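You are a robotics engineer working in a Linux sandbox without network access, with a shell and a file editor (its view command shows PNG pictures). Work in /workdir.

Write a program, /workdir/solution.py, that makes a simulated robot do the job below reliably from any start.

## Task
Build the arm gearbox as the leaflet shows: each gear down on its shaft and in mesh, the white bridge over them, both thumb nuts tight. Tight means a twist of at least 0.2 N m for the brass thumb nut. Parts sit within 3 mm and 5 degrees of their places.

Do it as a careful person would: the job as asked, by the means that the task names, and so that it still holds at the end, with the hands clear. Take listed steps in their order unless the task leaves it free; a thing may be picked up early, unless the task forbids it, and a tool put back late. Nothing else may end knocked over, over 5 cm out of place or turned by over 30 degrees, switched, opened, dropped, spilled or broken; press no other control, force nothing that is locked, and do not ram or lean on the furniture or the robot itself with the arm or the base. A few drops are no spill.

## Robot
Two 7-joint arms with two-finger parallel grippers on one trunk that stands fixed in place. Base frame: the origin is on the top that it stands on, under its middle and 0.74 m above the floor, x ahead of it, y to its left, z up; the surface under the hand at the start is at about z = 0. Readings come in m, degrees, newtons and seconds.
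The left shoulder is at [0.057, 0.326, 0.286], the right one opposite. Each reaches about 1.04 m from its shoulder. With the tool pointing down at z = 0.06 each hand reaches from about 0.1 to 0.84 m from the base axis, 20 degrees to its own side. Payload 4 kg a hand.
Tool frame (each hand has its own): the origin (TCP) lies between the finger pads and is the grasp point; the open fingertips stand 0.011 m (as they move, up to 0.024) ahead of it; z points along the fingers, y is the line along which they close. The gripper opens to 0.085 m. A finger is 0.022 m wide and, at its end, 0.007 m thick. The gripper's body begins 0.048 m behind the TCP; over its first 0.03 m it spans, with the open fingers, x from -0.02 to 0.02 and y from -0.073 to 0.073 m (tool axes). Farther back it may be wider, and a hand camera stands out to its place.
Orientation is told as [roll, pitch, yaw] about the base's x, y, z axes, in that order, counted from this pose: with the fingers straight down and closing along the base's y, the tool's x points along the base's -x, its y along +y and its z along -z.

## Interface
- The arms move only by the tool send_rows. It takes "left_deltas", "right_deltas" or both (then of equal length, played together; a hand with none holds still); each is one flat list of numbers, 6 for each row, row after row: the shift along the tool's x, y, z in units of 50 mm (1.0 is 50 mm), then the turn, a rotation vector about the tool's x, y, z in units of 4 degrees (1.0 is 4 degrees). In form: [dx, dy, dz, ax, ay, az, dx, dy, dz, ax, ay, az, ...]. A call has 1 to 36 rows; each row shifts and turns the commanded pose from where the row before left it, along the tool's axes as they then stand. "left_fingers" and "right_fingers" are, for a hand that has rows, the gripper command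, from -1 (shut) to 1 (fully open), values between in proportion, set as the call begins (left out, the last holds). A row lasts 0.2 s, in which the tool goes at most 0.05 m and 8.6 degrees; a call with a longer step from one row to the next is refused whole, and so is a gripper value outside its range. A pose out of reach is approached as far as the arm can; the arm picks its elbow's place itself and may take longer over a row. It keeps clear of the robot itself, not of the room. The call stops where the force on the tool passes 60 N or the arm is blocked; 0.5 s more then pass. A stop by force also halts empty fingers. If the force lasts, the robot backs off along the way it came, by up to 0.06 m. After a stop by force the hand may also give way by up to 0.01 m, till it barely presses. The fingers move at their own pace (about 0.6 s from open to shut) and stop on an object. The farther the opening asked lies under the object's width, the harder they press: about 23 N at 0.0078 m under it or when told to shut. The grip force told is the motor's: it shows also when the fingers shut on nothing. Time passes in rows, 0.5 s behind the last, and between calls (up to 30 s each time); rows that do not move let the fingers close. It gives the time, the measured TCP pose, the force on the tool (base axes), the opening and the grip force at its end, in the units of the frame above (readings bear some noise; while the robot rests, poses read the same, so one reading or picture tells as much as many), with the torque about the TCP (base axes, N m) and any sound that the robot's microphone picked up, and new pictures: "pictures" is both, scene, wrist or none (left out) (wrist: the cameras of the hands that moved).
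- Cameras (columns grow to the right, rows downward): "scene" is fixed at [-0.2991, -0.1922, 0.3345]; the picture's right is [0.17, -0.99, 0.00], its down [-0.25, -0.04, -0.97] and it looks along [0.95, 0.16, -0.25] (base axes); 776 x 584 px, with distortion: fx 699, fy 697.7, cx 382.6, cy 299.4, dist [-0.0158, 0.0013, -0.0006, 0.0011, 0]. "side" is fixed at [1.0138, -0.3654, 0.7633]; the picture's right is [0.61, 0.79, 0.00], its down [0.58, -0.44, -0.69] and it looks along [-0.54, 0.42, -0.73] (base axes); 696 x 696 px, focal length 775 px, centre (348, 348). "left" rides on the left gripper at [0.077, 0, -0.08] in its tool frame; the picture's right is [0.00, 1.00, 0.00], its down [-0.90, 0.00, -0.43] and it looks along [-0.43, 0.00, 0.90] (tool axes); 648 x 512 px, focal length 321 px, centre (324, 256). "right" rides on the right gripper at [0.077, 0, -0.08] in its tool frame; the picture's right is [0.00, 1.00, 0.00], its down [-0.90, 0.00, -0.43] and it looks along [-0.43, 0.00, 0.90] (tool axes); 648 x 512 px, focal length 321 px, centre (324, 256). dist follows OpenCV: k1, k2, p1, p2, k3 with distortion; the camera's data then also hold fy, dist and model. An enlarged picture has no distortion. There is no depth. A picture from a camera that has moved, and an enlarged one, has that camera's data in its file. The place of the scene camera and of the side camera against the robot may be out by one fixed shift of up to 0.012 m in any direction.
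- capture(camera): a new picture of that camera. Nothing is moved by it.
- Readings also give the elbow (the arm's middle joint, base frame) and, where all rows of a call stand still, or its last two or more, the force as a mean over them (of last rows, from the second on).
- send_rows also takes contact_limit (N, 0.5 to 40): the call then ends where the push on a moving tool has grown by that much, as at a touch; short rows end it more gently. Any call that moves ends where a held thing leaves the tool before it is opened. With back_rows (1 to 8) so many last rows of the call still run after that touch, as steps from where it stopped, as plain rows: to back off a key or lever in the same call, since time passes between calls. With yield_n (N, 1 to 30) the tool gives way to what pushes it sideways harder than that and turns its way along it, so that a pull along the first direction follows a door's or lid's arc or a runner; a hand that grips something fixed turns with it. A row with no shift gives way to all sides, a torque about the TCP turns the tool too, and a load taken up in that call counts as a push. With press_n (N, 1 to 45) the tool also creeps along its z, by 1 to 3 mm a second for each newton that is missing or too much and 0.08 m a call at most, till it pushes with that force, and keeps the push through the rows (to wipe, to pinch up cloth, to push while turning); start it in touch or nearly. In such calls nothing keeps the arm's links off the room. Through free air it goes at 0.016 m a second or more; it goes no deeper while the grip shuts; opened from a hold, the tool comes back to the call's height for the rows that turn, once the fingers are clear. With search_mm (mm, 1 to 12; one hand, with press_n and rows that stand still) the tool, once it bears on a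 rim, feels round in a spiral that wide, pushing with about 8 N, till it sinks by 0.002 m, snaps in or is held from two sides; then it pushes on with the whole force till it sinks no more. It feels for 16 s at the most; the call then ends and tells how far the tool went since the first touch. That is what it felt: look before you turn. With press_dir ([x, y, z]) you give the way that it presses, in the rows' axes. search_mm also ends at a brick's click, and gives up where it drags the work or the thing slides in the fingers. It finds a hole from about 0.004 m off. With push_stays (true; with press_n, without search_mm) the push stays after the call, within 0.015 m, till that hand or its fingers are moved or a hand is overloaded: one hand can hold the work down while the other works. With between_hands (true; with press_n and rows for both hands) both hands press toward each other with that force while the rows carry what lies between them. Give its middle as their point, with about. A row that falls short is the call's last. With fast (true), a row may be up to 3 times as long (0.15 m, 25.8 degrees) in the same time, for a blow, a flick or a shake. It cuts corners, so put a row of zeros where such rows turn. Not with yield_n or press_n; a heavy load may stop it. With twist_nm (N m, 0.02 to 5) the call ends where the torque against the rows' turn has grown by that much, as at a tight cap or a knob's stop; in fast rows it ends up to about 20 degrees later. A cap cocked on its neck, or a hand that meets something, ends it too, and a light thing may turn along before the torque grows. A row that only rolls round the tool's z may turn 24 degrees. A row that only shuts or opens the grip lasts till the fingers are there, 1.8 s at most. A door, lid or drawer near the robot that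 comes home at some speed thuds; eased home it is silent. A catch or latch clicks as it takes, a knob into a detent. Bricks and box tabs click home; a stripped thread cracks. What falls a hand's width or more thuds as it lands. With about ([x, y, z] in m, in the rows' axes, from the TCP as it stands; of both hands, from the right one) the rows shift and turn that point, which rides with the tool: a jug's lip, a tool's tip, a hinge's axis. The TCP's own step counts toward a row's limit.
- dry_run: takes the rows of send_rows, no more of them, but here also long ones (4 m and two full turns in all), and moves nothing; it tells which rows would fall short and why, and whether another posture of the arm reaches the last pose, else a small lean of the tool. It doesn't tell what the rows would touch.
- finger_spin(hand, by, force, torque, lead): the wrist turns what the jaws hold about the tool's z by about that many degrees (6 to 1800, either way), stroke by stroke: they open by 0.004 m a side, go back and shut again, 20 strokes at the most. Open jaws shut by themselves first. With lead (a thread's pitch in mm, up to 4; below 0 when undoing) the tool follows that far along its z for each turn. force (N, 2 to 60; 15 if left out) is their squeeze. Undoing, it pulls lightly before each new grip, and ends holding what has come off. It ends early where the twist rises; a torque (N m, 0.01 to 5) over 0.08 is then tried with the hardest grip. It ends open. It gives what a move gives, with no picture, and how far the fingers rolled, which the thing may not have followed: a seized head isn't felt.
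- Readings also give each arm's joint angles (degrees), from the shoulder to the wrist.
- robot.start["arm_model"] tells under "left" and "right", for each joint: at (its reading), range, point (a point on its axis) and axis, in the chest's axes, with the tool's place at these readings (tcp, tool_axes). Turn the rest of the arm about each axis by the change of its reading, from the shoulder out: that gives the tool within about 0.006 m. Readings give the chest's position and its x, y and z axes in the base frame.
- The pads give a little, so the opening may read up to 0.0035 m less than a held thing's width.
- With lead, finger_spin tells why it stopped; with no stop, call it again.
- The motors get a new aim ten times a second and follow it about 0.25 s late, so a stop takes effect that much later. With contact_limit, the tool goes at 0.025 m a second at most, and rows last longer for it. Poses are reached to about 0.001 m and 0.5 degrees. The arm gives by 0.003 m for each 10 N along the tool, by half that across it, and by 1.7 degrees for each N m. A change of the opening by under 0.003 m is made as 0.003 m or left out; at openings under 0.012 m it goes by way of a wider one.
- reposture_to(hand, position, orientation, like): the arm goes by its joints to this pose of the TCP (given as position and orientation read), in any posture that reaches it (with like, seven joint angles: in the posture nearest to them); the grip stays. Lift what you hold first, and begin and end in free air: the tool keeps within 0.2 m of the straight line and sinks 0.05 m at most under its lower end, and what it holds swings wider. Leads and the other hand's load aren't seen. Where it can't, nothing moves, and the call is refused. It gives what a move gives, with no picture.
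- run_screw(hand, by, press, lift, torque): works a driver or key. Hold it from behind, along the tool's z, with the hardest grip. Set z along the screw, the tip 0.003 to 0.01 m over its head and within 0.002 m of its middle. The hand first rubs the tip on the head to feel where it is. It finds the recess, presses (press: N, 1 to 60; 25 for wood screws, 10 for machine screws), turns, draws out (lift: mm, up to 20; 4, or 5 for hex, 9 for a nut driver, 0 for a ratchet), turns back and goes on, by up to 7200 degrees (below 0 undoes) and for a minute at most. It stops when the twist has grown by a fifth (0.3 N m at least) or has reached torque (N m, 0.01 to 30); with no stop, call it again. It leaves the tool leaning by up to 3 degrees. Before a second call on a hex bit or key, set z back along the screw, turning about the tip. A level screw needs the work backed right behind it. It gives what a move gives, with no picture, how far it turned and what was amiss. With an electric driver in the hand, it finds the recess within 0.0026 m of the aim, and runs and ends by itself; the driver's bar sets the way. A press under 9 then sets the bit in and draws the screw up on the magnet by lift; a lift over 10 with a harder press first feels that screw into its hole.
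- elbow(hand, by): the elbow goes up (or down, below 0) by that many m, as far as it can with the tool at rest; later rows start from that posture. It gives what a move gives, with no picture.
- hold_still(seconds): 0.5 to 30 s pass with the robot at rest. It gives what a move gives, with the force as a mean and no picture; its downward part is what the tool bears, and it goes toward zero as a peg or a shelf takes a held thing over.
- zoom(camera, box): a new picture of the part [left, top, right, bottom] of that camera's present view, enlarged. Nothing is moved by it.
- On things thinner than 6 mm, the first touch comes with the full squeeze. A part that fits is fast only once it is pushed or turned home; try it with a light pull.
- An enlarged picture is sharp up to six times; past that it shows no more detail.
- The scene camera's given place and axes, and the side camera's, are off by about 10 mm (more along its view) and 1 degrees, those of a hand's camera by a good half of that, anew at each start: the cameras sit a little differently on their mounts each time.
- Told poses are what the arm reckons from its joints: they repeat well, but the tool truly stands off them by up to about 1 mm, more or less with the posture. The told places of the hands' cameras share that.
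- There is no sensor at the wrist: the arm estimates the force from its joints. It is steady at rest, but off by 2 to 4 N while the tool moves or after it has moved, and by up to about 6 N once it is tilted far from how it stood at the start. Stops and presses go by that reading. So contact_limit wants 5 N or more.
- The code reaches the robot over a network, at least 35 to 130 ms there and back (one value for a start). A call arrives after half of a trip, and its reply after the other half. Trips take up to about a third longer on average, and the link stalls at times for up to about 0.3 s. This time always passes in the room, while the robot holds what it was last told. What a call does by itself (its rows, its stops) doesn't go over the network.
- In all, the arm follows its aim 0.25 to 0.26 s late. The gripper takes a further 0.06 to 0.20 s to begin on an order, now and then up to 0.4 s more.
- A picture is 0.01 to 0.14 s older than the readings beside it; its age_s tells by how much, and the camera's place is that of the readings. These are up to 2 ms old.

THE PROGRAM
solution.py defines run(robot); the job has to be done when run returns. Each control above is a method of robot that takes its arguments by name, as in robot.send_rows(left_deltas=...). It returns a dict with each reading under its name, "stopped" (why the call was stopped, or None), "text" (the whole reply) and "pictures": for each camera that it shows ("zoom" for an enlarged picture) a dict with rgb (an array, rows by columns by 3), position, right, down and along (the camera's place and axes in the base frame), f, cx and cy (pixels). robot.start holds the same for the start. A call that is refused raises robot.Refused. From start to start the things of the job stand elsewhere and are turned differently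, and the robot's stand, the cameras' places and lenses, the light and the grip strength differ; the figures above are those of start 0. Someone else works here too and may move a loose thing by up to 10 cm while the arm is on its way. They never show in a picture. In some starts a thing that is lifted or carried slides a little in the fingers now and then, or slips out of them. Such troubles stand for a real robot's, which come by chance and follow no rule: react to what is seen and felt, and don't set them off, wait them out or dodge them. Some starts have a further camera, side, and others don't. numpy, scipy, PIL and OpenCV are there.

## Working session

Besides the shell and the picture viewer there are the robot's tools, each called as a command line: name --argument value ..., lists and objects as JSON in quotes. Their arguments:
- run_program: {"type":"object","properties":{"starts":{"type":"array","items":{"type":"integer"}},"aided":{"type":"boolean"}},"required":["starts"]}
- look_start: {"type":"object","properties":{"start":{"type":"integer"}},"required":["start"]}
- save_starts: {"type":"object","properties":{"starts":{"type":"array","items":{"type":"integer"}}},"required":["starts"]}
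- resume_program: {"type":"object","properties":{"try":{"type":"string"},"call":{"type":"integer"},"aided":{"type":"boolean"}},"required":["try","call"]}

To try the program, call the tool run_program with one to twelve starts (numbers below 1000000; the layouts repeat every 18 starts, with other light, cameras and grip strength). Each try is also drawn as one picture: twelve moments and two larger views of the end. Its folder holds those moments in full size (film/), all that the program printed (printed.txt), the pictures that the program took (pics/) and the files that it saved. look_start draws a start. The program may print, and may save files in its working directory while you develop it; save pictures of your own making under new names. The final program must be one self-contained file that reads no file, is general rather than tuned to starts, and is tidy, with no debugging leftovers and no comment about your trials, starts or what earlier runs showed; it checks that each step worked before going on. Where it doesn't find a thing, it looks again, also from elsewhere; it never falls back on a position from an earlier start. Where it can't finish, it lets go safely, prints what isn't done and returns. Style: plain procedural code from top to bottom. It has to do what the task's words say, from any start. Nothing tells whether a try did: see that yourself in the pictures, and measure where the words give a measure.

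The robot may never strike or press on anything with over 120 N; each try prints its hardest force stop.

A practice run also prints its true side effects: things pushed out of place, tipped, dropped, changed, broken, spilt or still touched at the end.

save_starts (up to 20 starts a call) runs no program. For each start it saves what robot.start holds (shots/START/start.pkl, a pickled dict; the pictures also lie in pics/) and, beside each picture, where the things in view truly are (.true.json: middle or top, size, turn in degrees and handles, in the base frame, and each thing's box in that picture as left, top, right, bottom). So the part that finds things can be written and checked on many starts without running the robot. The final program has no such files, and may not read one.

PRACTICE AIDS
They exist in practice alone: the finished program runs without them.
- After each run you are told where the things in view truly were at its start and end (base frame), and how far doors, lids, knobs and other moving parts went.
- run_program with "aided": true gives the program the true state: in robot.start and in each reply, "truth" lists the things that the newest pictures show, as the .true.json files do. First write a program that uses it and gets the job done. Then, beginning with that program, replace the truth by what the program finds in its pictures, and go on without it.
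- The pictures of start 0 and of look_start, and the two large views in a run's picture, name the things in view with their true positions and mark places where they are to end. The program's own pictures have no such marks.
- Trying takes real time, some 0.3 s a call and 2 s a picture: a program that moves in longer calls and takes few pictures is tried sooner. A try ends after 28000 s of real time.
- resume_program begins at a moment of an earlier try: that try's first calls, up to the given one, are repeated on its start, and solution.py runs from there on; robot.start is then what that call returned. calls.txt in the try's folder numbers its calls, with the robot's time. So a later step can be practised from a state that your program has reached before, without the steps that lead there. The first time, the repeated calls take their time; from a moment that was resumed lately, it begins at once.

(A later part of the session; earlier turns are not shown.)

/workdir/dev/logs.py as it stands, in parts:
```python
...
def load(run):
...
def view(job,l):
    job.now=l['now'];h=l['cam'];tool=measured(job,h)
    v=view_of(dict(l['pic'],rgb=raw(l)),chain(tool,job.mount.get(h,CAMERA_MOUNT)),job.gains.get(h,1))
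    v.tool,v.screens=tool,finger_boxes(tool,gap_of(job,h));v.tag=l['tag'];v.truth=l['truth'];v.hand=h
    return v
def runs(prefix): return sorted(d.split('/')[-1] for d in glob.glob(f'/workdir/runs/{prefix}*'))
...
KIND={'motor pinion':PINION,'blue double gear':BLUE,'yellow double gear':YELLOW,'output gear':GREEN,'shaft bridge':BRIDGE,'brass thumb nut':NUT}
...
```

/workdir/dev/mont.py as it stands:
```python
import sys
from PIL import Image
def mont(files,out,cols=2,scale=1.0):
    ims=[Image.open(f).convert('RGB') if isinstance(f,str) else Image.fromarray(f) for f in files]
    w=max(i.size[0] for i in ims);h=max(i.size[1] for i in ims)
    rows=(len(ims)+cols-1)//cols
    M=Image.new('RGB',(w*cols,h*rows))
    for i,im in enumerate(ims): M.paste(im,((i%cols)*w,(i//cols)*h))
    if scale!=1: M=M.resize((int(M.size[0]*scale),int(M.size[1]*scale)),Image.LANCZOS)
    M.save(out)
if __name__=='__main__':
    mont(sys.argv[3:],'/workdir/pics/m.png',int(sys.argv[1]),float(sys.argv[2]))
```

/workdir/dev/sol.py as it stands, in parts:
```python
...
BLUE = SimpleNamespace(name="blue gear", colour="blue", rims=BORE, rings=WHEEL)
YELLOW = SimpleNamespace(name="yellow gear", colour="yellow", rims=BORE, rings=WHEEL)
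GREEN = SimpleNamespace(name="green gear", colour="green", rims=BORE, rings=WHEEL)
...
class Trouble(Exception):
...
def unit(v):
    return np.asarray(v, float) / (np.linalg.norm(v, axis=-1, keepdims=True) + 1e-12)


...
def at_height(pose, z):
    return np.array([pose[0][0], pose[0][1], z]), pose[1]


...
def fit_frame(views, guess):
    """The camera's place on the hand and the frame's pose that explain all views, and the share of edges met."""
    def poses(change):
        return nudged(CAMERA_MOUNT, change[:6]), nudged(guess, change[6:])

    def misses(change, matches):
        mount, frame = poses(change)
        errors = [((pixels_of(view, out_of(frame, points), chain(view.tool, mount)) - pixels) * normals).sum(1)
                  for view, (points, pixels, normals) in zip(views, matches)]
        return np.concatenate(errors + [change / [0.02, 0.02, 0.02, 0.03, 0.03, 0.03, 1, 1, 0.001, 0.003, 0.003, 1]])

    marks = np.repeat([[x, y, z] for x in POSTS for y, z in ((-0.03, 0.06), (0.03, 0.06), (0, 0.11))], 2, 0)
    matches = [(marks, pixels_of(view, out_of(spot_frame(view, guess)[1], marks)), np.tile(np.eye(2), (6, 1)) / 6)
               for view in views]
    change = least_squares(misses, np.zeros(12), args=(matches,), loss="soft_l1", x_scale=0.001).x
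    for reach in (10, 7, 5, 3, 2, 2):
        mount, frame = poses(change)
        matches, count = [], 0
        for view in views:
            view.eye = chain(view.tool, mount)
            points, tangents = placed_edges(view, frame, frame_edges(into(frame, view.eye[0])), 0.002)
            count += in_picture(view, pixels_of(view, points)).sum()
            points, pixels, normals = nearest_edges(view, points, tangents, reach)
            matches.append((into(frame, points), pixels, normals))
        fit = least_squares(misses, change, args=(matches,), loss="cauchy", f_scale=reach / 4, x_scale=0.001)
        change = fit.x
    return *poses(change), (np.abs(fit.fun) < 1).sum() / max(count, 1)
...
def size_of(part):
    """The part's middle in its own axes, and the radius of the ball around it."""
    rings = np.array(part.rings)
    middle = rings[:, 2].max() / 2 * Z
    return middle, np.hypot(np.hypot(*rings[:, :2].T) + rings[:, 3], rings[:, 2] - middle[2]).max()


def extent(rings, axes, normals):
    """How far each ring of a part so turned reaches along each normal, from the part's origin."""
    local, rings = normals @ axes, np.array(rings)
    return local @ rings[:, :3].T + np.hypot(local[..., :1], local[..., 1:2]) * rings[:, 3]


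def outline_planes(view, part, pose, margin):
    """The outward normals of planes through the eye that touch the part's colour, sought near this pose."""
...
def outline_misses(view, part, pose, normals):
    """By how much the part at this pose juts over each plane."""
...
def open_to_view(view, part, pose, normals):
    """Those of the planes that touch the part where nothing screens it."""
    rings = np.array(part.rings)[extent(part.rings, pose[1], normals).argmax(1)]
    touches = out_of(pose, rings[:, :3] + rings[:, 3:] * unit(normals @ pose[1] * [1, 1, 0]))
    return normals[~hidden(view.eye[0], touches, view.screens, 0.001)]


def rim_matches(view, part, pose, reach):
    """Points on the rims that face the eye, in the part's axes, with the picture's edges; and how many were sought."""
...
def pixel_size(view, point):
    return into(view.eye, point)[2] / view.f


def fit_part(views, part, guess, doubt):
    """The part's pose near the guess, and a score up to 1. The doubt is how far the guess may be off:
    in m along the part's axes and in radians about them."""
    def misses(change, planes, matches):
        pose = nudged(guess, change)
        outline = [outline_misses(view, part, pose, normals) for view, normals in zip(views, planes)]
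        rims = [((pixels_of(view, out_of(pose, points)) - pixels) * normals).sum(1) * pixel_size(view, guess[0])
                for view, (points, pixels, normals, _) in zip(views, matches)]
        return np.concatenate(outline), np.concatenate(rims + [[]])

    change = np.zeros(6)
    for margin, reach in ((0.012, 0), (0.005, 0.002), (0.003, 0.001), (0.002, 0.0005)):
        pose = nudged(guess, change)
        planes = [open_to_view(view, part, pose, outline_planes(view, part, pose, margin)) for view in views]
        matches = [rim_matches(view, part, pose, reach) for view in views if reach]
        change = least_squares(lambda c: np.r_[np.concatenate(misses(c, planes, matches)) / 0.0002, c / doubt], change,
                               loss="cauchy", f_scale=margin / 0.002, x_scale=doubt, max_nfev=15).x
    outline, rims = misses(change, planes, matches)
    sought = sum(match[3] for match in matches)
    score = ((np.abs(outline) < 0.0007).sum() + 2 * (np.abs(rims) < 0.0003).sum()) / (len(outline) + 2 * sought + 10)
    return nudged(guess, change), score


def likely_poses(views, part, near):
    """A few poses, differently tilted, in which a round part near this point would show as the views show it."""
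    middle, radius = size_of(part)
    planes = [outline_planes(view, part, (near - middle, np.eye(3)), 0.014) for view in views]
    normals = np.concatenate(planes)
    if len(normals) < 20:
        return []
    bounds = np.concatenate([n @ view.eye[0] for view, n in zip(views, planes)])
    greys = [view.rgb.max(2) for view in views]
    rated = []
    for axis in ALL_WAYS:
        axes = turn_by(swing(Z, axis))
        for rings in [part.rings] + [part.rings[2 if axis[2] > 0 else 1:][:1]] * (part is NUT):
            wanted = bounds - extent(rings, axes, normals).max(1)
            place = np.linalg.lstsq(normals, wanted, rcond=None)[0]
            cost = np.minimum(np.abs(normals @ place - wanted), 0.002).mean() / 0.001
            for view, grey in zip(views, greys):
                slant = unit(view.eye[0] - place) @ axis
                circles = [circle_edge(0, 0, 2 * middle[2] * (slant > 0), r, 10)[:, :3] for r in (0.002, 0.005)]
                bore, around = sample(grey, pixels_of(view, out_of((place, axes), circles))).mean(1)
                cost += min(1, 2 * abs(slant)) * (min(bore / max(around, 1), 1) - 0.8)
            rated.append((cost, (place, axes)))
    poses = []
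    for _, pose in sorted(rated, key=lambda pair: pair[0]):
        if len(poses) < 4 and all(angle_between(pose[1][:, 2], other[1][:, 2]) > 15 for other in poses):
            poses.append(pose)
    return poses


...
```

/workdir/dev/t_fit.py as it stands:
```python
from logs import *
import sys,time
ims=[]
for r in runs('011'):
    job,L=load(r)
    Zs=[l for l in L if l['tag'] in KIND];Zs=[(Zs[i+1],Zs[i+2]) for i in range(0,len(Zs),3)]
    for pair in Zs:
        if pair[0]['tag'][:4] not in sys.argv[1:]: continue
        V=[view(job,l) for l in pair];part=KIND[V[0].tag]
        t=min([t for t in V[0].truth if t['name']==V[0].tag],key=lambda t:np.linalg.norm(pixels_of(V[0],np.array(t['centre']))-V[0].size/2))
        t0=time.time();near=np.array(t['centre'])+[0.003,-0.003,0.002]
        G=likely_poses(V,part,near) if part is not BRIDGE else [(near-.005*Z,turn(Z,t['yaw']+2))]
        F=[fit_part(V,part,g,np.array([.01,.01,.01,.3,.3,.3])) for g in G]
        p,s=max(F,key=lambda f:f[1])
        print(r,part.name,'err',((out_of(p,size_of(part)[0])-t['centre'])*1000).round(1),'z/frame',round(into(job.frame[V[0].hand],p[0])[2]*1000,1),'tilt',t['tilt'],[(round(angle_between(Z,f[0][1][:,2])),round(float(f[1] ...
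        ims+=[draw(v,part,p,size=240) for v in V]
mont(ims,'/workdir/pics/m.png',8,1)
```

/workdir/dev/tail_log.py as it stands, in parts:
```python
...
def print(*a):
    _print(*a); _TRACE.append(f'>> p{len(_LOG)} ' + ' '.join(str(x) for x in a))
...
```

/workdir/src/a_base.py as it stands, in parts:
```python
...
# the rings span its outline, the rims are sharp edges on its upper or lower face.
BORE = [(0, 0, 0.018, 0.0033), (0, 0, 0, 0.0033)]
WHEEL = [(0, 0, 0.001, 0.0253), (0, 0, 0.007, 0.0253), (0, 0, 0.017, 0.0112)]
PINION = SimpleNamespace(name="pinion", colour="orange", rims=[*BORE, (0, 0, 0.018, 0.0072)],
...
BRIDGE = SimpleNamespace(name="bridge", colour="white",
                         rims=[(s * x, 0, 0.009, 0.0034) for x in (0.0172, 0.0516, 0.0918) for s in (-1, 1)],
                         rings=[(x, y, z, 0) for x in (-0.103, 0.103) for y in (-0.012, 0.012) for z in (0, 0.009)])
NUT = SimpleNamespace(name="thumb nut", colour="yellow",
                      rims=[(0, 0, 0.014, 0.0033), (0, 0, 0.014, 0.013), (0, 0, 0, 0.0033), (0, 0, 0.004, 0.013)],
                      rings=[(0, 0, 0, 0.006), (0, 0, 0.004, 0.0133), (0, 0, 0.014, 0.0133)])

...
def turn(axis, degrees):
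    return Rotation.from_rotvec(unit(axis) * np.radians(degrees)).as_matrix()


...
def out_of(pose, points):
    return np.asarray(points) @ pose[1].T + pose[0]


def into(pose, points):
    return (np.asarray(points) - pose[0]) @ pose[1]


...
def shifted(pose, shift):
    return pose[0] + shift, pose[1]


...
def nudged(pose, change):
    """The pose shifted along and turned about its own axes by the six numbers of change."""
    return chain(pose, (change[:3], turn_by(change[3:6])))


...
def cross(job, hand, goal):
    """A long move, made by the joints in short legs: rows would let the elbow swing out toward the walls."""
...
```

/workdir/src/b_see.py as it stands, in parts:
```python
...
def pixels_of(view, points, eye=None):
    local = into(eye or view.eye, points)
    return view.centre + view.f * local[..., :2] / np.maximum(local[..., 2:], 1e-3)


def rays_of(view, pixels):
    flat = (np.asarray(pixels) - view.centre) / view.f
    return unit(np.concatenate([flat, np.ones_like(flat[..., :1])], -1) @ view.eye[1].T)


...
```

View /workdir/pics/m.png

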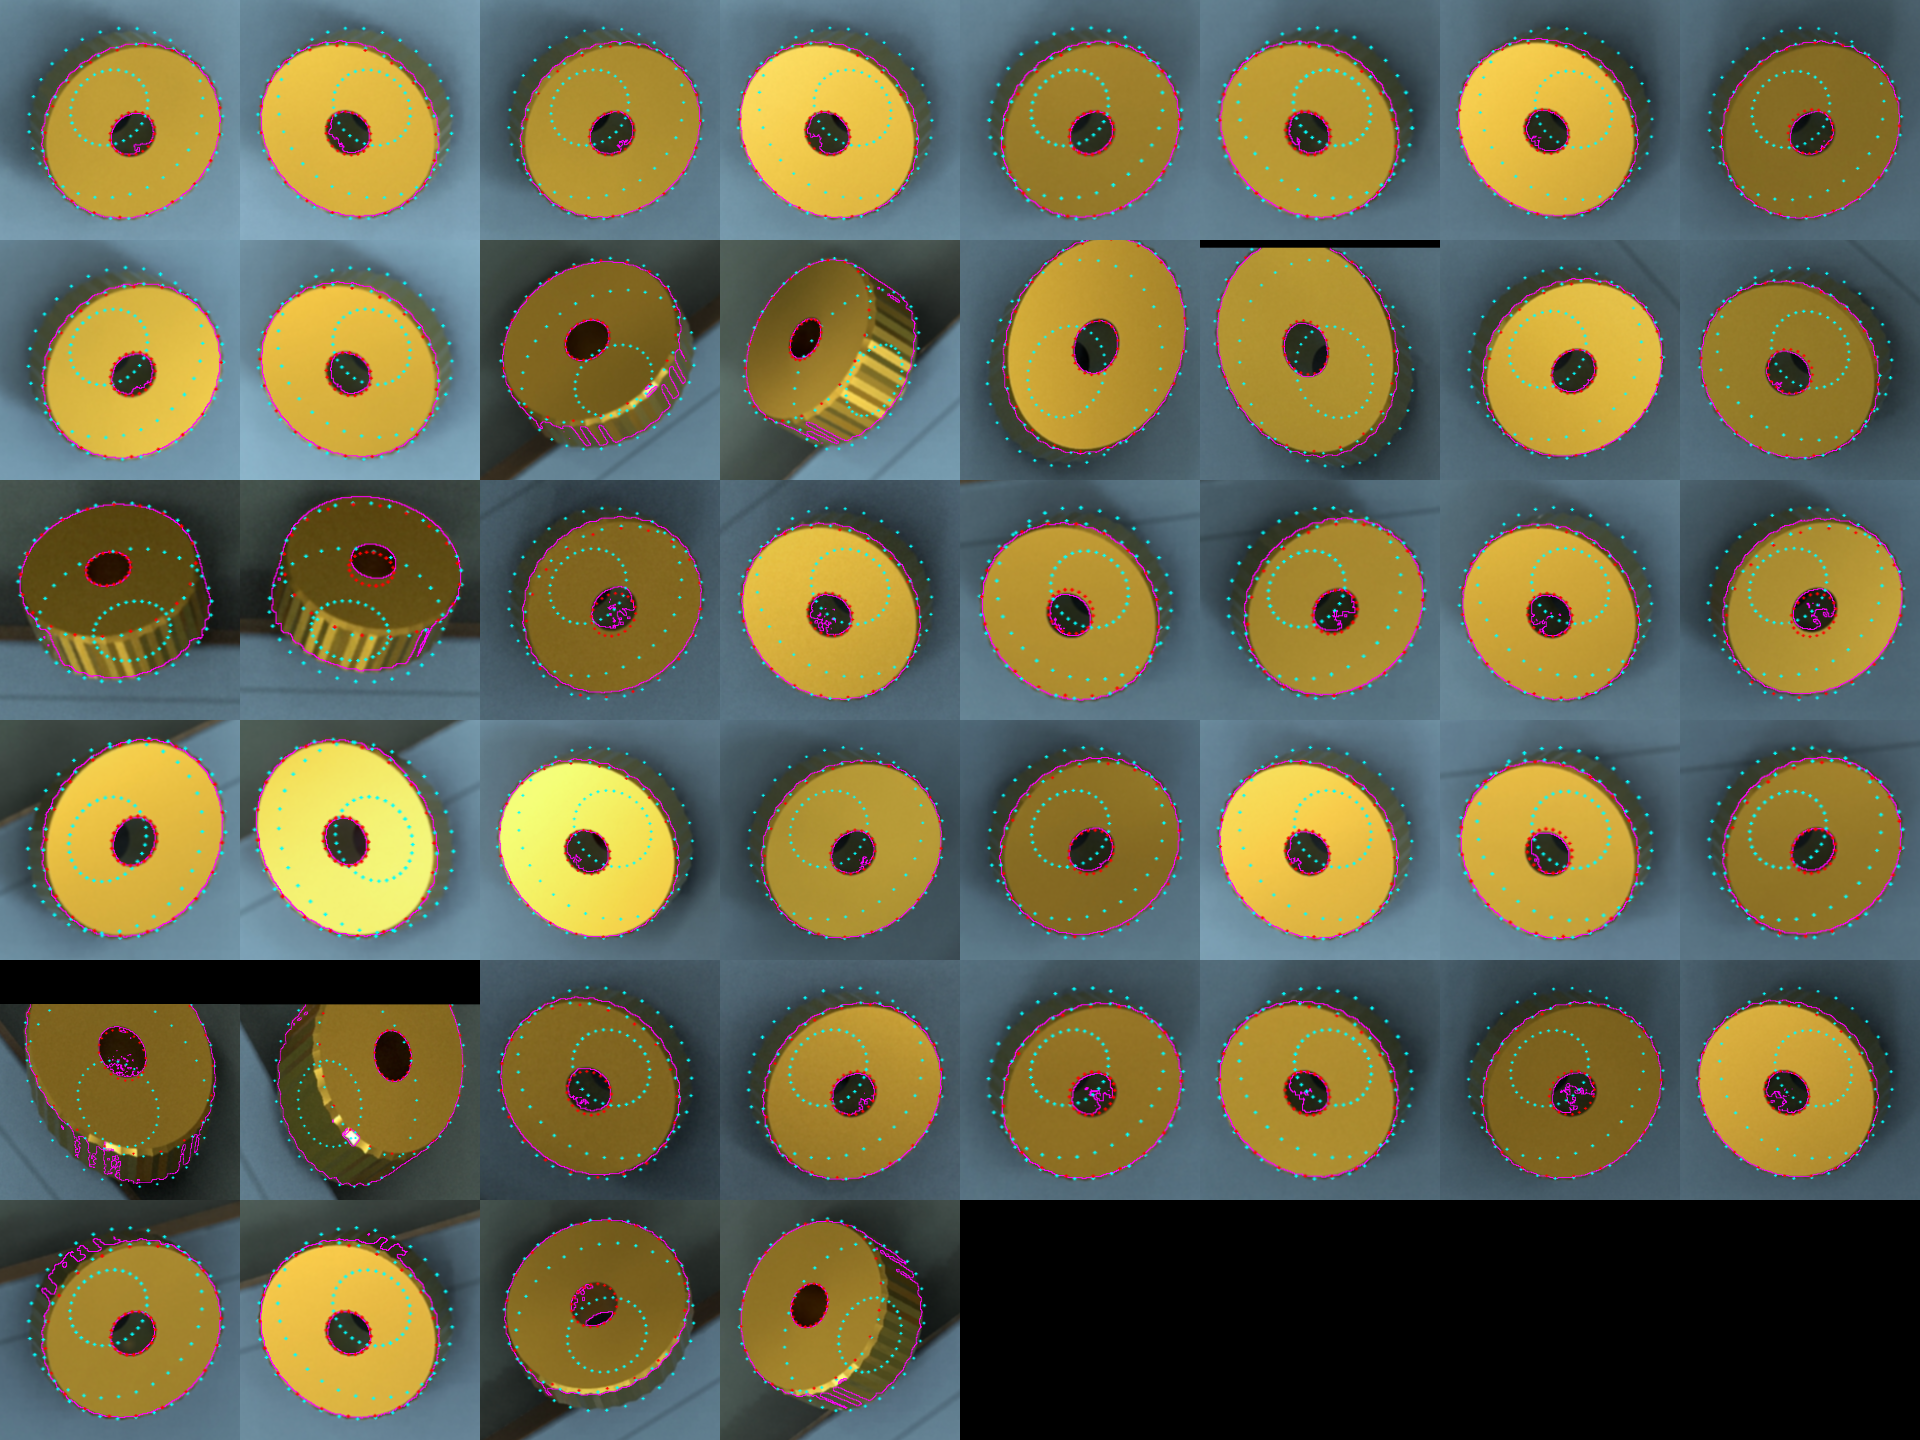

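```bash
cd /workdir/dev; cat > t_dims.py <<'EOF'
from logs import *
import sys,time,copy
np.set_printoptions(precision=2,suppress=True,linewidth=170)
R={};H={}
for r in runs('011'):
    job,L=load(r)
    Zs=[l for l in L if l['tag'] in KIND];Zs=[(Zs[i+1],Zs[i+2]) for i in range(0,len(Zs),3)]
    for pair in Zs:
        V=[view(job,l) for l in pair];part=KIND[V[0].tag]
        t=min([t for t in V[0].truth if t['name']==V[0].tag],key=lambda t:np.linalg.norm(pixels_of(V[0],np.array(t['centre']))-V[0].size/2))
        if t['tilt']>1: continue
        g=(np.array(t['centre'])-size_of(part)[0],job.frame[V[0].hand][1])
        p,s=fit_part(V,part,g,np.array([.01,.01,.01,1e-4,1e-4,.3]))
        # rims: free centre, height, radius
        row=[]
        for rim in [x for x in part.rims if x[2]>.008]:
            q=copy.copy(part);q.rims=[rim];x=np.array(rim,float)
            for reach in (.001,.0005):
                q.rims=[tuple(x)];M=[rim_matches(v,q,p,reach) for v in V]
                def res(x):
                    o=[]
                    for v,(_,px,_,_) in zip(V,M):
                        d=rays_of(v,px)@p[1];e=into(p,v.eye[0]);P=e+d*((x[2]-e[2])/d[:,2])[:,None];o.append(np.linalg.norm(P[:,:2]-x[:2],axis=1)-x[3])
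                    return np.concatenate(o)*1e4
                x=least_squares(res,x,loss='cauchy',x_scale=1e-3).x
            row+=list(x*1000)
        z=into(job.frame[V[0].hand],p[0])[2]-t['foot_top_z'][0]
        m=np.concatenate([outline_misses(v,part,p,outline_planes(v,part,p,.002)) for v in V])
        R.setdefault(part.name,[]).append([s,z*1000,*np.percentile(m*1000,[10,50,90])]+row)
for k,r in R.items(): print(k);print(np.median(r,0));print(np.std(r,0))
EOF
python3 t_dims.py
```

```text
green gear
[ 0.92  0.41 -0.57 -0.26 -0.02 -0.05 -0.08 17.55  3.14]
[0.15 0.46 0.2  0.07 0.22 0.09 0.12 0.11 0.02]
thumb nut
[ 0.85 -0.29  0.    0.02  0.33  0.01  0.   14.29  3.31  0.01 -0.   14.28 12.83]
[0.12 0.39 0.06 0.04 0.16 0.1  0.15 0.15 0.02 0.08 0.11 0.14 0.03]
blue gear
[ 0.94  0.03 -0.55 -0.3  -0.08 -0.15 -0.13 17.59  3.13]
[0.16 0.46 0.18 0.03 0.19 0.14 0.09 0.15 0.02]
yellow gear
[ 0.91  0.26 -0.41 -0.16  0.1  -0.02  0.03 17.64  3.13]
[0.15 0.45 0.19 0.03 0.23 0.19 0.16 0.18 0.02]
pinion
[ 0.66  0.14 -0.41 -0.14  0.13 -0.    0.02 17.52  3.13 -0.01 -0.01 17.52  7.55]
[0.07 0.39 0.28 0.03 0.2  0.1  0.09 0.16 0.02 0.12 0.08 0.27 0.02]
bridge
[  0.72  -0.22  -0.33  -0.05   0.42 -17.11  -0.     8.93   3.26  17.31  -0.02   8.99   3.26 -51.53  -0.02   9.08   3.23  51.6    0.01   9.     3.26 -91.94   0.     9.01
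   3.23  91.8    0.     9.     3.28]
[0.16 0.61 0.26 0.08 0.37 0.12 0.14 0.21 0.05 0.1  0.08 0.21 0.05 0.15 0.18 0.35 0.06 0.15 0.11 0.29 0.06 0.19 0.15 0.33 0.06 0.1  0.09 0.21 0.08]
```

```bash
cd /workdir && python3 - <<'EOF'
a=open('src/a_base.py').read()
a=a.replace("BORE = [(0, 0, 0.018, 0.0033), (0, 0, 0, 0.0033)]","BORE = [(0, 0, 0.018, 0.00314), (0, 0, 0, 0.00314)]").replace("0.0072)","0.00755)").replace("0.009, 0.0034)","0.009, 0.00325)").replace("(0, 0, 0.014, 0.013)","(0, 0, 0.014, 0.0128)").replace("(0, 0, 0.004, 0.013)","(0, 0, 0.004, 0.0128)")
open('src/a_base.py','w').write(a)
c=open('src/c_fit.py').read()
i=c.index('    def misses(change, planes');j=c.index('def likely_poses')
c=c[:i]+'''    def poses(change):
        """The pose for each view: the arm's readings let the views disagree a little."""
        return [shifted(nudged(guess, change), (i - (len(views) - 1) / 2) * change[6:]) for i in range(len(views))]

    def misses(change):
        outline = [outline_misses(view, part, pose, normals) for view, pose, normals in zip(views, poses(change), planes)]
        rims = [((pixels_of(view, out_of(pose, points)) - pixels) * normals).sum(1) * pixel_size(view, guess[0])
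                for view, pose, (points, pixels, normals, _) in zip(views, poses(change), matches)]
        return np.concatenate(outline), np.concatenate(rims + [[]])

    change, doubt = np.zeros(9), np.r_[doubt, [0.0003] * 3]
    for margin, reach in ((0.012, 0), (0.005, 0.002), (0.003, 0.001), (0.002, 0.0005)):
        seen = list(zip(views, poses(change)))
        planes = [open_to_view(view, part, pose, outline_planes(view, part, pose, margin)) for view, pose in seen]
        matches = [rim_matches(view, part, pose, reach) for view, pose in seen if reach]
        change = least_squares(lambda c: np.r_[misses(c)[0] / 0.0003, misses(c)[1] / 0.00015, c / doubt], change,
                               loss="cauchy", f_scale=margin / 0.002, x_scale=doubt, max_nfev=15).x
    outline, rims = misses(change)
    sought = sum(match[3] for match in matches)
    score = ((np.abs(outline) < 0.0007).sum() + 2 * (np.abs(rims) < 0.0003).sum()) / (len(outline) + 2 * sought + 10)
    return nudged(guess, change), score


'''+c[j:]
c=c.replace('''        return np.concatenate(outline), np.concatenate(rims + [[]])
''','''        return np.r_[np.concatenate(outline) / 0.0003, np.concatenate(rims + [[]]) / 0.00015, change / doubt]
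''').replace('''        change = least_squares(lambda c: np.r_[misses(c)[0] / 0.0003, misses(c)[1] / 0.00015, c / doubt], change,
                               loss="cauchy", f_scale=margin / 0.002, x_scale=doubt, max_nfev=15).x
    outline, rims = misses(change)
    sought = sum(match[3] for match in matches)
    score = ((np.abs(outline) < 0.0007).sum() + 2 * (np.abs(rims) < 0.0003).sum()) / (len(outline) + 2 * sought + 10)
    return nudged(guess, change), score
''','''        change = least_squares(misses, change, loss="cauchy", f_scale=margin / 0.002, x_scale=doubt, max_nfev=15).x
    sought = sum(map(len, planes)) + sum(match[3] for match in matches)
    return nudged(guess, change), (np.abs(misses(change)[:-9]) < 2).sum() / (sought + 5)
''')
open('src/c_fit.py','w').write(c)
EOF
cat src/*.py > dev/sol.py; cd dev; cat > t_dims2.py <<'EOF'
from logs import *
import sys,time,copy,sol
np.set_printoptions(precision=2,suppress=True,linewidth=170)
D={}
for r in runs('011'):
    job,L=load(r)
    Zs=[l for l in L if l['tag'] in KIND];Zs=[(Zs[i+1],Zs[i+2]) for i in range(0,len(Zs),3)]
    for pair in Zs:
        V=[view(job,l) for l in pair];part=KIND[V[0].tag]
        if part is BRIDGE: continue
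        t=min([t for t in V[0].truth if t['name']==V[0].tag],key=lambda t:np.linalg.norm(pixels_of(V[0],np.array(t['centre']))-V[0].size/2))
        if t['tilt']>1:
            p,s=max([fit_part(V,part,g,[.01,.01,.01,.3,.3,.3]) for g in likely_poses(V,part,np.array(t['centre']))],key=lambda f:f[1])
            p=(p[0],turn(np.cross(Z,p[1][:,2]),t['tilt']))
        else: p=(np.array(t['centre'])-size_of(part)[0],np.eye(3))
        p,s=fit_part(V,part,p,[.01,.01,.01,1e-4,1e-4,.3])
        for v in V:
            pts,px,n,k=rim_matches(v,part,p,.001)
            if len(pts)<20: continue
            sh=least_squares(lambda x:((pixels_of(v,out_of(p,pts)+[*x,0])-px)*n).sum(1),[0,0],x_scale=1e-3,loss='cauchy').x
            q=shifted(p,[*sh,0]);N=outline_planes(v,part,q,.003)
            D.setdefault(part.name,[]).append((part,q,N,v.eye[0]))
for k,d in D.items():
    part=d[0][0];x0=np.array(part.rings)[:,2:].ravel()
    def res(x):
        R=np.c_[np.zeros((3,2)),x.reshape(3,2)]
        if part is NUT:
            o=[(extent(R,q[1],N)+(N@(q[0]-e))[:,None])[N@q[1][:,2]>0,2] for _,q,N,e in d]
        else: o=[extent(R,q[1],N).max(1)+N@(q[0]-e) for _,q,N,e in d]
        return np.r_[np.concatenate(o)/2e-4,(x-x0)/1e-3]
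    f=least_squares(res,x0,loss='cauchy',x_scale=1e-3);print(k,f.x*1000,np.median(abs(f.fun))*.2)
EOF
python3 t_dims2.py
```

```text
thumb nut [ 0.    6.    4.   13.3  13.2  13.24] 0.0466254105187594
yellow gear [ 0.73 25.08  6.92 25.45 17.   11.2 ] 0.06810310832138648
pinion [ 0.68 11.2   6.89 11.49 17.84  7.53] 0.13200588376970165
blue gear [ 0.97 25.19  7.14 25.37 17.   11.2 ] 0.08267391363928588
green gear [ 0.71 25.13  6.97 25.42 17.   11.2 ] 0.06237968045819456
```

```bash
cd /workdir && python3 - <<'EOF'
a=open('src/a_base.py').read()
a=a.replace("WHEEL = [(0, 0, 0.001, 0.0253), (0, 0, 0.007, 0.0253),","WHEEL = [(0, 0, 0.0008, 0.0252), (0, 0, 0.007, 0.0254),")
a=a.replace("[(0, 0, 0.001, 0.0113), (0, 0, 0.007, 0.0113), (0, 0, 0.018, 0.00755)]","[(0, 0, 0.0007, 0.0112), (0, 0, 0.007, 0.0115), (0, 0, 0.018, 0.0075)]")
a=a.replace("(0, 0, 0.004, 0.0133), (0, 0, 0.014, 0.0133)]","(0, 0, 0.0046, 0.01325), (0, 0, 0.0132, 0.01325)]")
open('src/a_base.py','w').write(a)
EOF
cat src/*.py > dev/sol.py; cd dev; python3 t_fit.py bras blue yell outp shaf | cut -c5-; python3 t_fit.py moto | cut -c5-
```

```text
start0 green gear err [ 0.4 -0.   2.4] z/frame 13.2 tilt 0 [(0, 0.96), (179, 0.62), (179, 0.6), (179, 0.6)] 1.4
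start0 thumb nut err [-0.3  0.2 -0.3] z/frame 10.3 tilt 0 [(0, 0.97), (180, 0.77), (0, 0.97), (0, 0.97)] 1.4
start0 thumb nut err [-0.1  0.  -0.3] z/frame 10.3 tilt 0 [(0, 0.97), (179, 0.73), (0, 0.97), (179, 0.73)] 1.4
start0 blue gear err [0.3 0.3 2. ] z/frame 12.6 tilt 0 [(0, 0.96), (172, 0.63), (172, 0.63), (178, 0.6)] 1.3
start0 yellow gear err [-0.3  0.3  1.2] z/frame 11.8 tilt 0 [(0, 0.96), (180, 0.71), (179, 0.67), (178, 0.66)] 1.5
start0 bridge err [-0.4  0.2 -0.6] z/frame 19.9 tilt 0 [(0, 0.97)] 0.2
start14 green gear err [1.4 0.6 2.2] z/frame 10.9 tilt 16 [(16, 0.96), (162, 0.63), (162, 0.62), (162, 0.63)] 1.2
start14 thumb nut err [ 0.8  0.7 -0.9] z/frame 10.2 tilt 0 [(0, 0.96), (179, 0.75), (0, 0.96), (0, 0.96)] 1.4
start14 blue gear err [ 1.8 -0.6  1.5] z/frame 12.5 tilt 0 [(0, 0.96), (179, 0.69), (0, 0.96), (0, 0.96)] 1.1
start14 thumb nut err [ 1.   0.2 -0.7] z/frame 10.4 tilt 0 [(1, 0.97), (177, 0.72), (1, 0.97), (1, 0.97)] 1.2
start14 yellow gear err [0.1 0.9 2.7] z/frame 10.7 tilt 18 [(18, 0.96), (156, 0.7), (156, 0.65), (156, 0.66)] 1.3
start14 bridge err [-0.2  0.3 -0.3] z/frame 20.2 tilt 0 [(0, 0.96)] 0.2
start16 green gear err [-0.   1.4  3.3] z/frame 13.4 tilt 0 [(1, 0.96), (179, 0.63), (179, 0.62), (179, 0.63)] 1.0
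start16 thumb nut err [-0.3  0.6  0.6] z/frame 10.5 tilt 0 [(0, 0.97), (180, 0.75), (0, 0.97), (0, 0.97)] 1.0
start16 blue gear err [ 0.8 -0.3  2.5] z/frame 12.6 tilt 0 [(0, 0.96), (179, 0.7), (0, 0.96), (179, 0.67)] 1.2
start16 yellow gear err [-0.1  0.5  1.4] z/frame 11.3 tilt 0 [(0, 0.96), (170, 0.68), (170, 0.68), (179, 0.68)] 1.4
start16 thumb nut err [-0.8  0.7  1.1] z/frame 8.3 tilt 50 [(50, 0.96), (50, 0.96), (133, 0.69), (51, 0.97)] 1.4
start16 bridge err [-0.4  0.2 -0.2] z/frame 19.6 tilt 0 [(0, 0.99)] 0.2
start17 thumb nut err [-0.2 -0.8 -0.2] z/frame 10.1 tilt 0 [(0, 0.96), (180, 0.72), (0, 0.96), (0, 0.96)] 1.5
start17 green gear err [-0.2 -1.1  1.3] z/frame 11.6 tilt 0 [(1, 0.94), (179, 0.51), (179, 0.52), (1, 0.94)] 1.2
start17 thumb nut err [ 0.2 -0.6  0.3] z/frame 10.5 tilt 0 [(1, 0.97), (178, 0.73), (1, 0.96), (0, 0.97)] 1.3
start17 yellow gear err [ 0.6 -0.4  2.9] z/frame 11.6 tilt 20 [(20, 0.96), (156, 0.74), (156, 0.74), (156, 0.74)] 1.4
start17 blue gear err [ 1.  -0.1  2.5] z/frame 8.8 tilt 15 [(15, 0.96), (15, 0.96), (164, 0.68), (15, 0.96)] 1.2
start17 bridge err [-0.  -0.5  0. ] z/frame 20.0 tilt 0 [(1, 0.98)] 0.2
start19 blue gear err [0.6 0.2 2.4] z/frame 11.4 tilt 0 [(0, 0.96), (0, 0.96), (179, 0.69), (179, 0.69)] 1.2
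start19 green gear err [ 0.  -0.3  2.6] z/frame 11.9 tilt 0 [(0, 0.96), (178, 0.62), (178, 0.62), (178, 0.63)] 1.4
start19 thumb nut err [-0.3  0.1  3. ] z/frame 10.3 tilt 53 [(53, 0.96), (130, 0.69), (53, 0.94), (53, 0.94)] 1.5
start19 thumb nut err [-0.6  0.1  0.6] z/frame 11.0 tilt 0 [(0, 0.94), (176, 0.76), (0, 0.94), (0, 0.94)] 1.5
start19 yellow gear err [-0.5  0.2  1.3] z/frame 12.0 tilt 0 [(0, 0.96), (179, 0.63), (177, 0.67), (179, 0.63)] 1.4
start19 bridge err [-0.1  0.4 -0.1] z/frame 21.0 tilt 0 [(1, 0.95)] 0.2
start30 thumb nut err [-0.8  0.1  0.9] z/frame 10.3 tilt 0 [(0, 0.97), (179, 0.73), (0, 0.97), (0, 0.97)] 1.3
start30 green gear err [-0.4  0.2  2.8] z/frame 12.1 tilt 0 [(0, 0.96), (179, 0.62), (179, 0.61), (179, 0.62)] 1.3
start30 thumb nut err [-0.5  0.6  0.9] z/frame 10.5 tilt 0 [(0, 0.97), (179, 0.71), (0, 0.97), (0, 0.97)] 1.5
start30 blue gear err [0.1 0.1 3.4] z/frame 12.7 tilt 0 [(0, 0.96), (179, 0.62), (179, 0.62), (179, 0.62)] 1.3
start30 yellow gear err [-0.2  0.4  2.2] z/frame 12.0 tilt 0 [(0, 0.96), (179, 0.62), (180, 0.62), (0, 0.96)] 1.4
start30 bridge err [ 0.  -1.4  1.8] z/frame 19.3 tilt 0 [(0, 0.98)] 0.2
start41 green gear err [0.2 0.1 1.2] z/frame 12.6 tilt 0 [(0, 0.96), (178, 0.61), (178, 0.62), (178, 0.61)] 1.3
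start41 thumb nut err [ 0.2 -0.5 -0.4] z/frame 10.8 tilt 0 [(1, 0.97), (179, 0.75), (0, 0.97), (0, 0.97)] 1.3
start41 blue gear err [ 0.2 -0.2  1.8] z/frame 13.0 tilt 0 [(0, 0.96), (179, 0.64), (179, 0.64), (179, 0.64)] 1.4
start41 thumb nut err [-0.1 -0.6 -0.4] z/frame 10.3 tilt 0 [(0, 0.97), (179, 0.75), (0, 0.97), (0, 0.97)] 1.3
start41 yellow gear err [-0.4 -1.   0.4] z/frame 10.9 tilt 0 [(0, 0.96), (167, 0.66), (179, 0.71), (178, 0.69)] 1.3
start41 bridge err [ 0.1 -0.8 -0.7] z/frame 19.7 tilt 0 [(0, 0.98)] 0.2
start47 green gear err [0.4 0.2 1.7] z/frame 13.2 tilt 0 [(0, 0.96), (179, 0.62), (179, 0.62), (179, 0.62)] 1.3
start47 thumb nut err [-0.  -0.2 -0.6] z/frame 10.7 tilt 0 [(0, 0.96), (179, 0.73), (0, 0.95), (179, 0.72)] 1.3
start47 blue gear err [0.2 0.9 2. ] z/frame 12.7 tilt 23 [(23, 0.96), (157, 0.63), (22, 0.37), (23, 0.96)] 1.3
start47 thumb nut err [-0.3 -0.4 -0.6] z/frame 10.5 tilt 0 [(0, 0.97), (179, 0.72), (0, 0.97), (0, 0.97)] 1.4
start47 yellow gear err [-0.8 -0.3  0.2] z/frame 11.0 tilt 0 [(1, 0.9), (1, 0.9), (177, 0.5), (176, 0.49)] 1.6
start47 bridge err [-0.1 -0.1 -0.7] z/frame 19.9 tilt 0 [(0, 0.96)] 0.2
start60 green gear err [ 0.4 -2.   1.7] z/frame 13.9 tilt 0 [(0, 0.96), (180, 0.59), (0, 0.96), (180, 0.59)] 1.3
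start60 thumb nut err [ 0.1 -1.4 -0.1] z/frame 5.4 tilt 25 [(25, 0.9), (25, 0.91), (158, 0.68), (25, 0.91)] 1.4
start60 blue gear err [ 1.  -0.6  1.7] z/frame 13.3 tilt 0 [(0, 0.96), (179, 0.81), (180, 0.8), (180, 0.81)] 1.2
start60 yellow gear err [ 0.1 -0.5  0.8] z/frame 11.9 tilt 0 [(0, 0.96), (180, 0.66), (179, 0.66), (179, 0.65)] 1.5
start60 thumb nut err [-0.4 -0.6 -0.1] z/frame 10.5 tilt 0 [(0, 0.97), (0, 0.97), (180, 0.77), (0, 0.97)] 1.3
start60 bridge err [-0.9 -0.5 -0.3] z/frame 19.9 tilt 0 [(1, 0.98)] 0.2
start8 green gear err [ 0.4 -0.3  2.7] z/frame 12.4 tilt 0 [(0, 0.96), (178, 0.62), (178, 0.62), (179, 0.62)] 1.2
start8 thumb nut err [-0.2 -0.2  0.7] z/frame 10.3 tilt 0 [(0, 0.94), (180, 0.72), (0, 0.94), (0, 0.94)] 1.4
start8 yellow gear err [ 0.1 -0.3  1.8] z/frame 11.5 tilt 0 [(0, 0.96), (173, 0.62), (179, 0.62), (179, 0.62)] 1.4
start8 thumb nut err [-0.1 -0.3  0.9] z/frame 10.6 tilt 0 [(0, 0.97), (177, 0.72), (0, 0.97), (0, 0.97)] 1.5
start8 blue gear err [ 0.4 -0.3  3.4] z/frame 8.1 tilt 13 [(13, 0.96), (13, 0.96), (167, 0.63), (13, 0.96)] 1.1
start8 bridge err [-0.3 -0.1 -0.5] z/frame 20.0 tilt 0 [(1, 0.98)] 0.1
start9 green gear err [ 0.1 -1.8  2.2] z/frame 11.9 tilt 0 [(0, 0.96), (180, 0.6), (0, 0.96), (0, 0.96)] 1.2
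start9 thumb nut err [ 0.6  0.2 -0.6] z/frame 10.2 tilt 0 [(0, 0.96), (0, 0.97), (176, 0.72), (0, 0.96)] 1.2
start9 thumb nut err [ 1.  -0.8  0.4] z/frame 6.5 tilt 39 [(150, 0.77), (38, 0.92), (38, 0.93), (38, 0.93)] 1.3
start9 yellow gear err [ 0.8 -0.4  0.1] z/frame 11.0 tilt 0 [(0, 0.95), (178, 0.66), (177, 0.64), (178, 0.66)] 1.4
start9 blue gear err [ 1.6 -0.7  1.3] z/frame 12.1 tilt 0 [(0, 0.96), (179, 0.65), (178, 0.66), (179, 0.64)] 1.2
start9 bridge err [ 0.9 -0.2 -0.3] z/frame 20.4 tilt 0 [(0, 0.95)] 0.2
start0 pinion err [-0.1  0.2 -0.1] z/frame 9.9 tilt 0 [(0, 0.97), (161, 0.69), (166, 0.64), (163, 0.68)] 1.1
start14 pinion err [ 0.9 -0.2  0.1] z/frame 10.6 tilt 0 [(0, 0.95), (166, 0.67), (170, 0.63), (159, 0.68)] 1.1
start16 pinion err [0.3 0.6 0.9] z/frame 10.3 tilt 0 [(0, 0.97), (164, 0.56), (175, 0.61), (175, 0.6)] 0.6
start17 pinion err [ 0.1 -0.2  0.6] z/frame 10.0 tilt 0 [(0, 0.96), (166, 0.63), (167, 0.65), (167, 0.64)] 0.7
start19 pinion err [0.6 0.8 1.4] z/frame 11.9 tilt 0 [(1, 0.96), (170, 0.58), (175, 0.63), (165, 0.62)] 0.9
start30 pinion err [-0.1 -0.2  3.2] z/frame 15.6 tilt 109 [(111, 0.95), (32, 0.37), (111, 0.95), (111, 0.95)] 0.7
start41 pinion err [ 0.1 -0.4  1.6] z/frame 1.7 tilt 0 [(0, 0.97), (160, 0.66), (171, 0.66), (158, 0.68)] 0.9
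start47 pinion err [-0.2 -0.4 -0.3] z/frame 9.8 tilt 0 [(0, 0.97), (166, 0.64), (169, 0.65), (169, 0.68)] 0.8
start60 pinion err [1.4 0.1 2.6] z/frame 10.1 tilt 41 [(41, 0.96), (41, 0.97), (41, 0.96), (163, 0.49)] 0.8
start8 pinion err [ 1.8 -0.2  3.5] z/frame 8.8 tilt 36 [(36, 0.96), (155, 0.47), (36, 0.96), (36, 0.96)] 0.9
start9 pinion err [ 0.6 -0.7 -1. ] z/frame 9.3 tilt 0 [(0, 0.97), (178, 0.74), (178, 0.74), (178, 0.72)] 0.9
```

```bash
cd /workdir && python3 - <<'EOF'
c=open('src/c_fit.py').read()
c=c.replace('''        """The pose for each view: the arm's readings let the views disagree a little."""
        return [shifted(nudged(guess, change), (i - (len(views) - 1) / 2) * change[6:]) for i in range(len(views))]
''','''        return [shifted(nudged(guess, change), side * change[6] * skew) for side in (-1, 1)]
''').replace('''    change, doubt = np.zeros(9), np.r_[doubt, [0.0003] * 3]
''','''    # The lines of sight of two views pass each other by a little, which is fitted too.
    skew = unit(np.cross(views[0].eye[0] - guess[0], views[-1].eye[0] - guess[0]))
    change, doubt = np.zeros(7), np.r_[doubt, 0.0003]
''').replace("[:-9]","[:-7]").replace('"""The part\'s pose near the guess, and a score up to 1. The doubt is how far the guess may be off:\n    in m along','"""The part\'s pose in one or two views, and a score up to 1. The doubt is how far the guess may be off:\n    in m along')
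open('src/c_fit.py','w').write(c)
t=open('dev/t_dims2.py').read()
t=t.replace('''        for v in V:
''','''        if t['tilt']<=1: p=at_height(p,job.frame[V[0].hand][0][2]+t['foot_top_z'][0])
        elif part in (BLUE,YELLOW,GREEN): continue
        for v in V:
''').replace("rim_matches(v,part,p,.001)","rim_matches(v,part,p,.0015)")
open('dev/t_dims2.py','w').write(t)
EOF
cat src/*.py > dev/sol.py; cd dev; python3 t_dims2.py
```

```text
green gear [ 0.42 25.39  6.81 25.73 17.   11.2 ] 0.07152069561998028
thumb nut [ 0.    6.    4.6  13.25 13.19 13.24] 0.04655287898033475
blue gear [ 0.7  25.52  6.9  25.71 17.   11.2 ] 0.05861626849948745
yellow gear [ 0.66 25.29  6.84 25.66 17.   11.2 ] 0.06527250650043871
pinion [ 0.38 11.23  6.68 11.6  18.03  7.5 ] 0.09737747702184135
```

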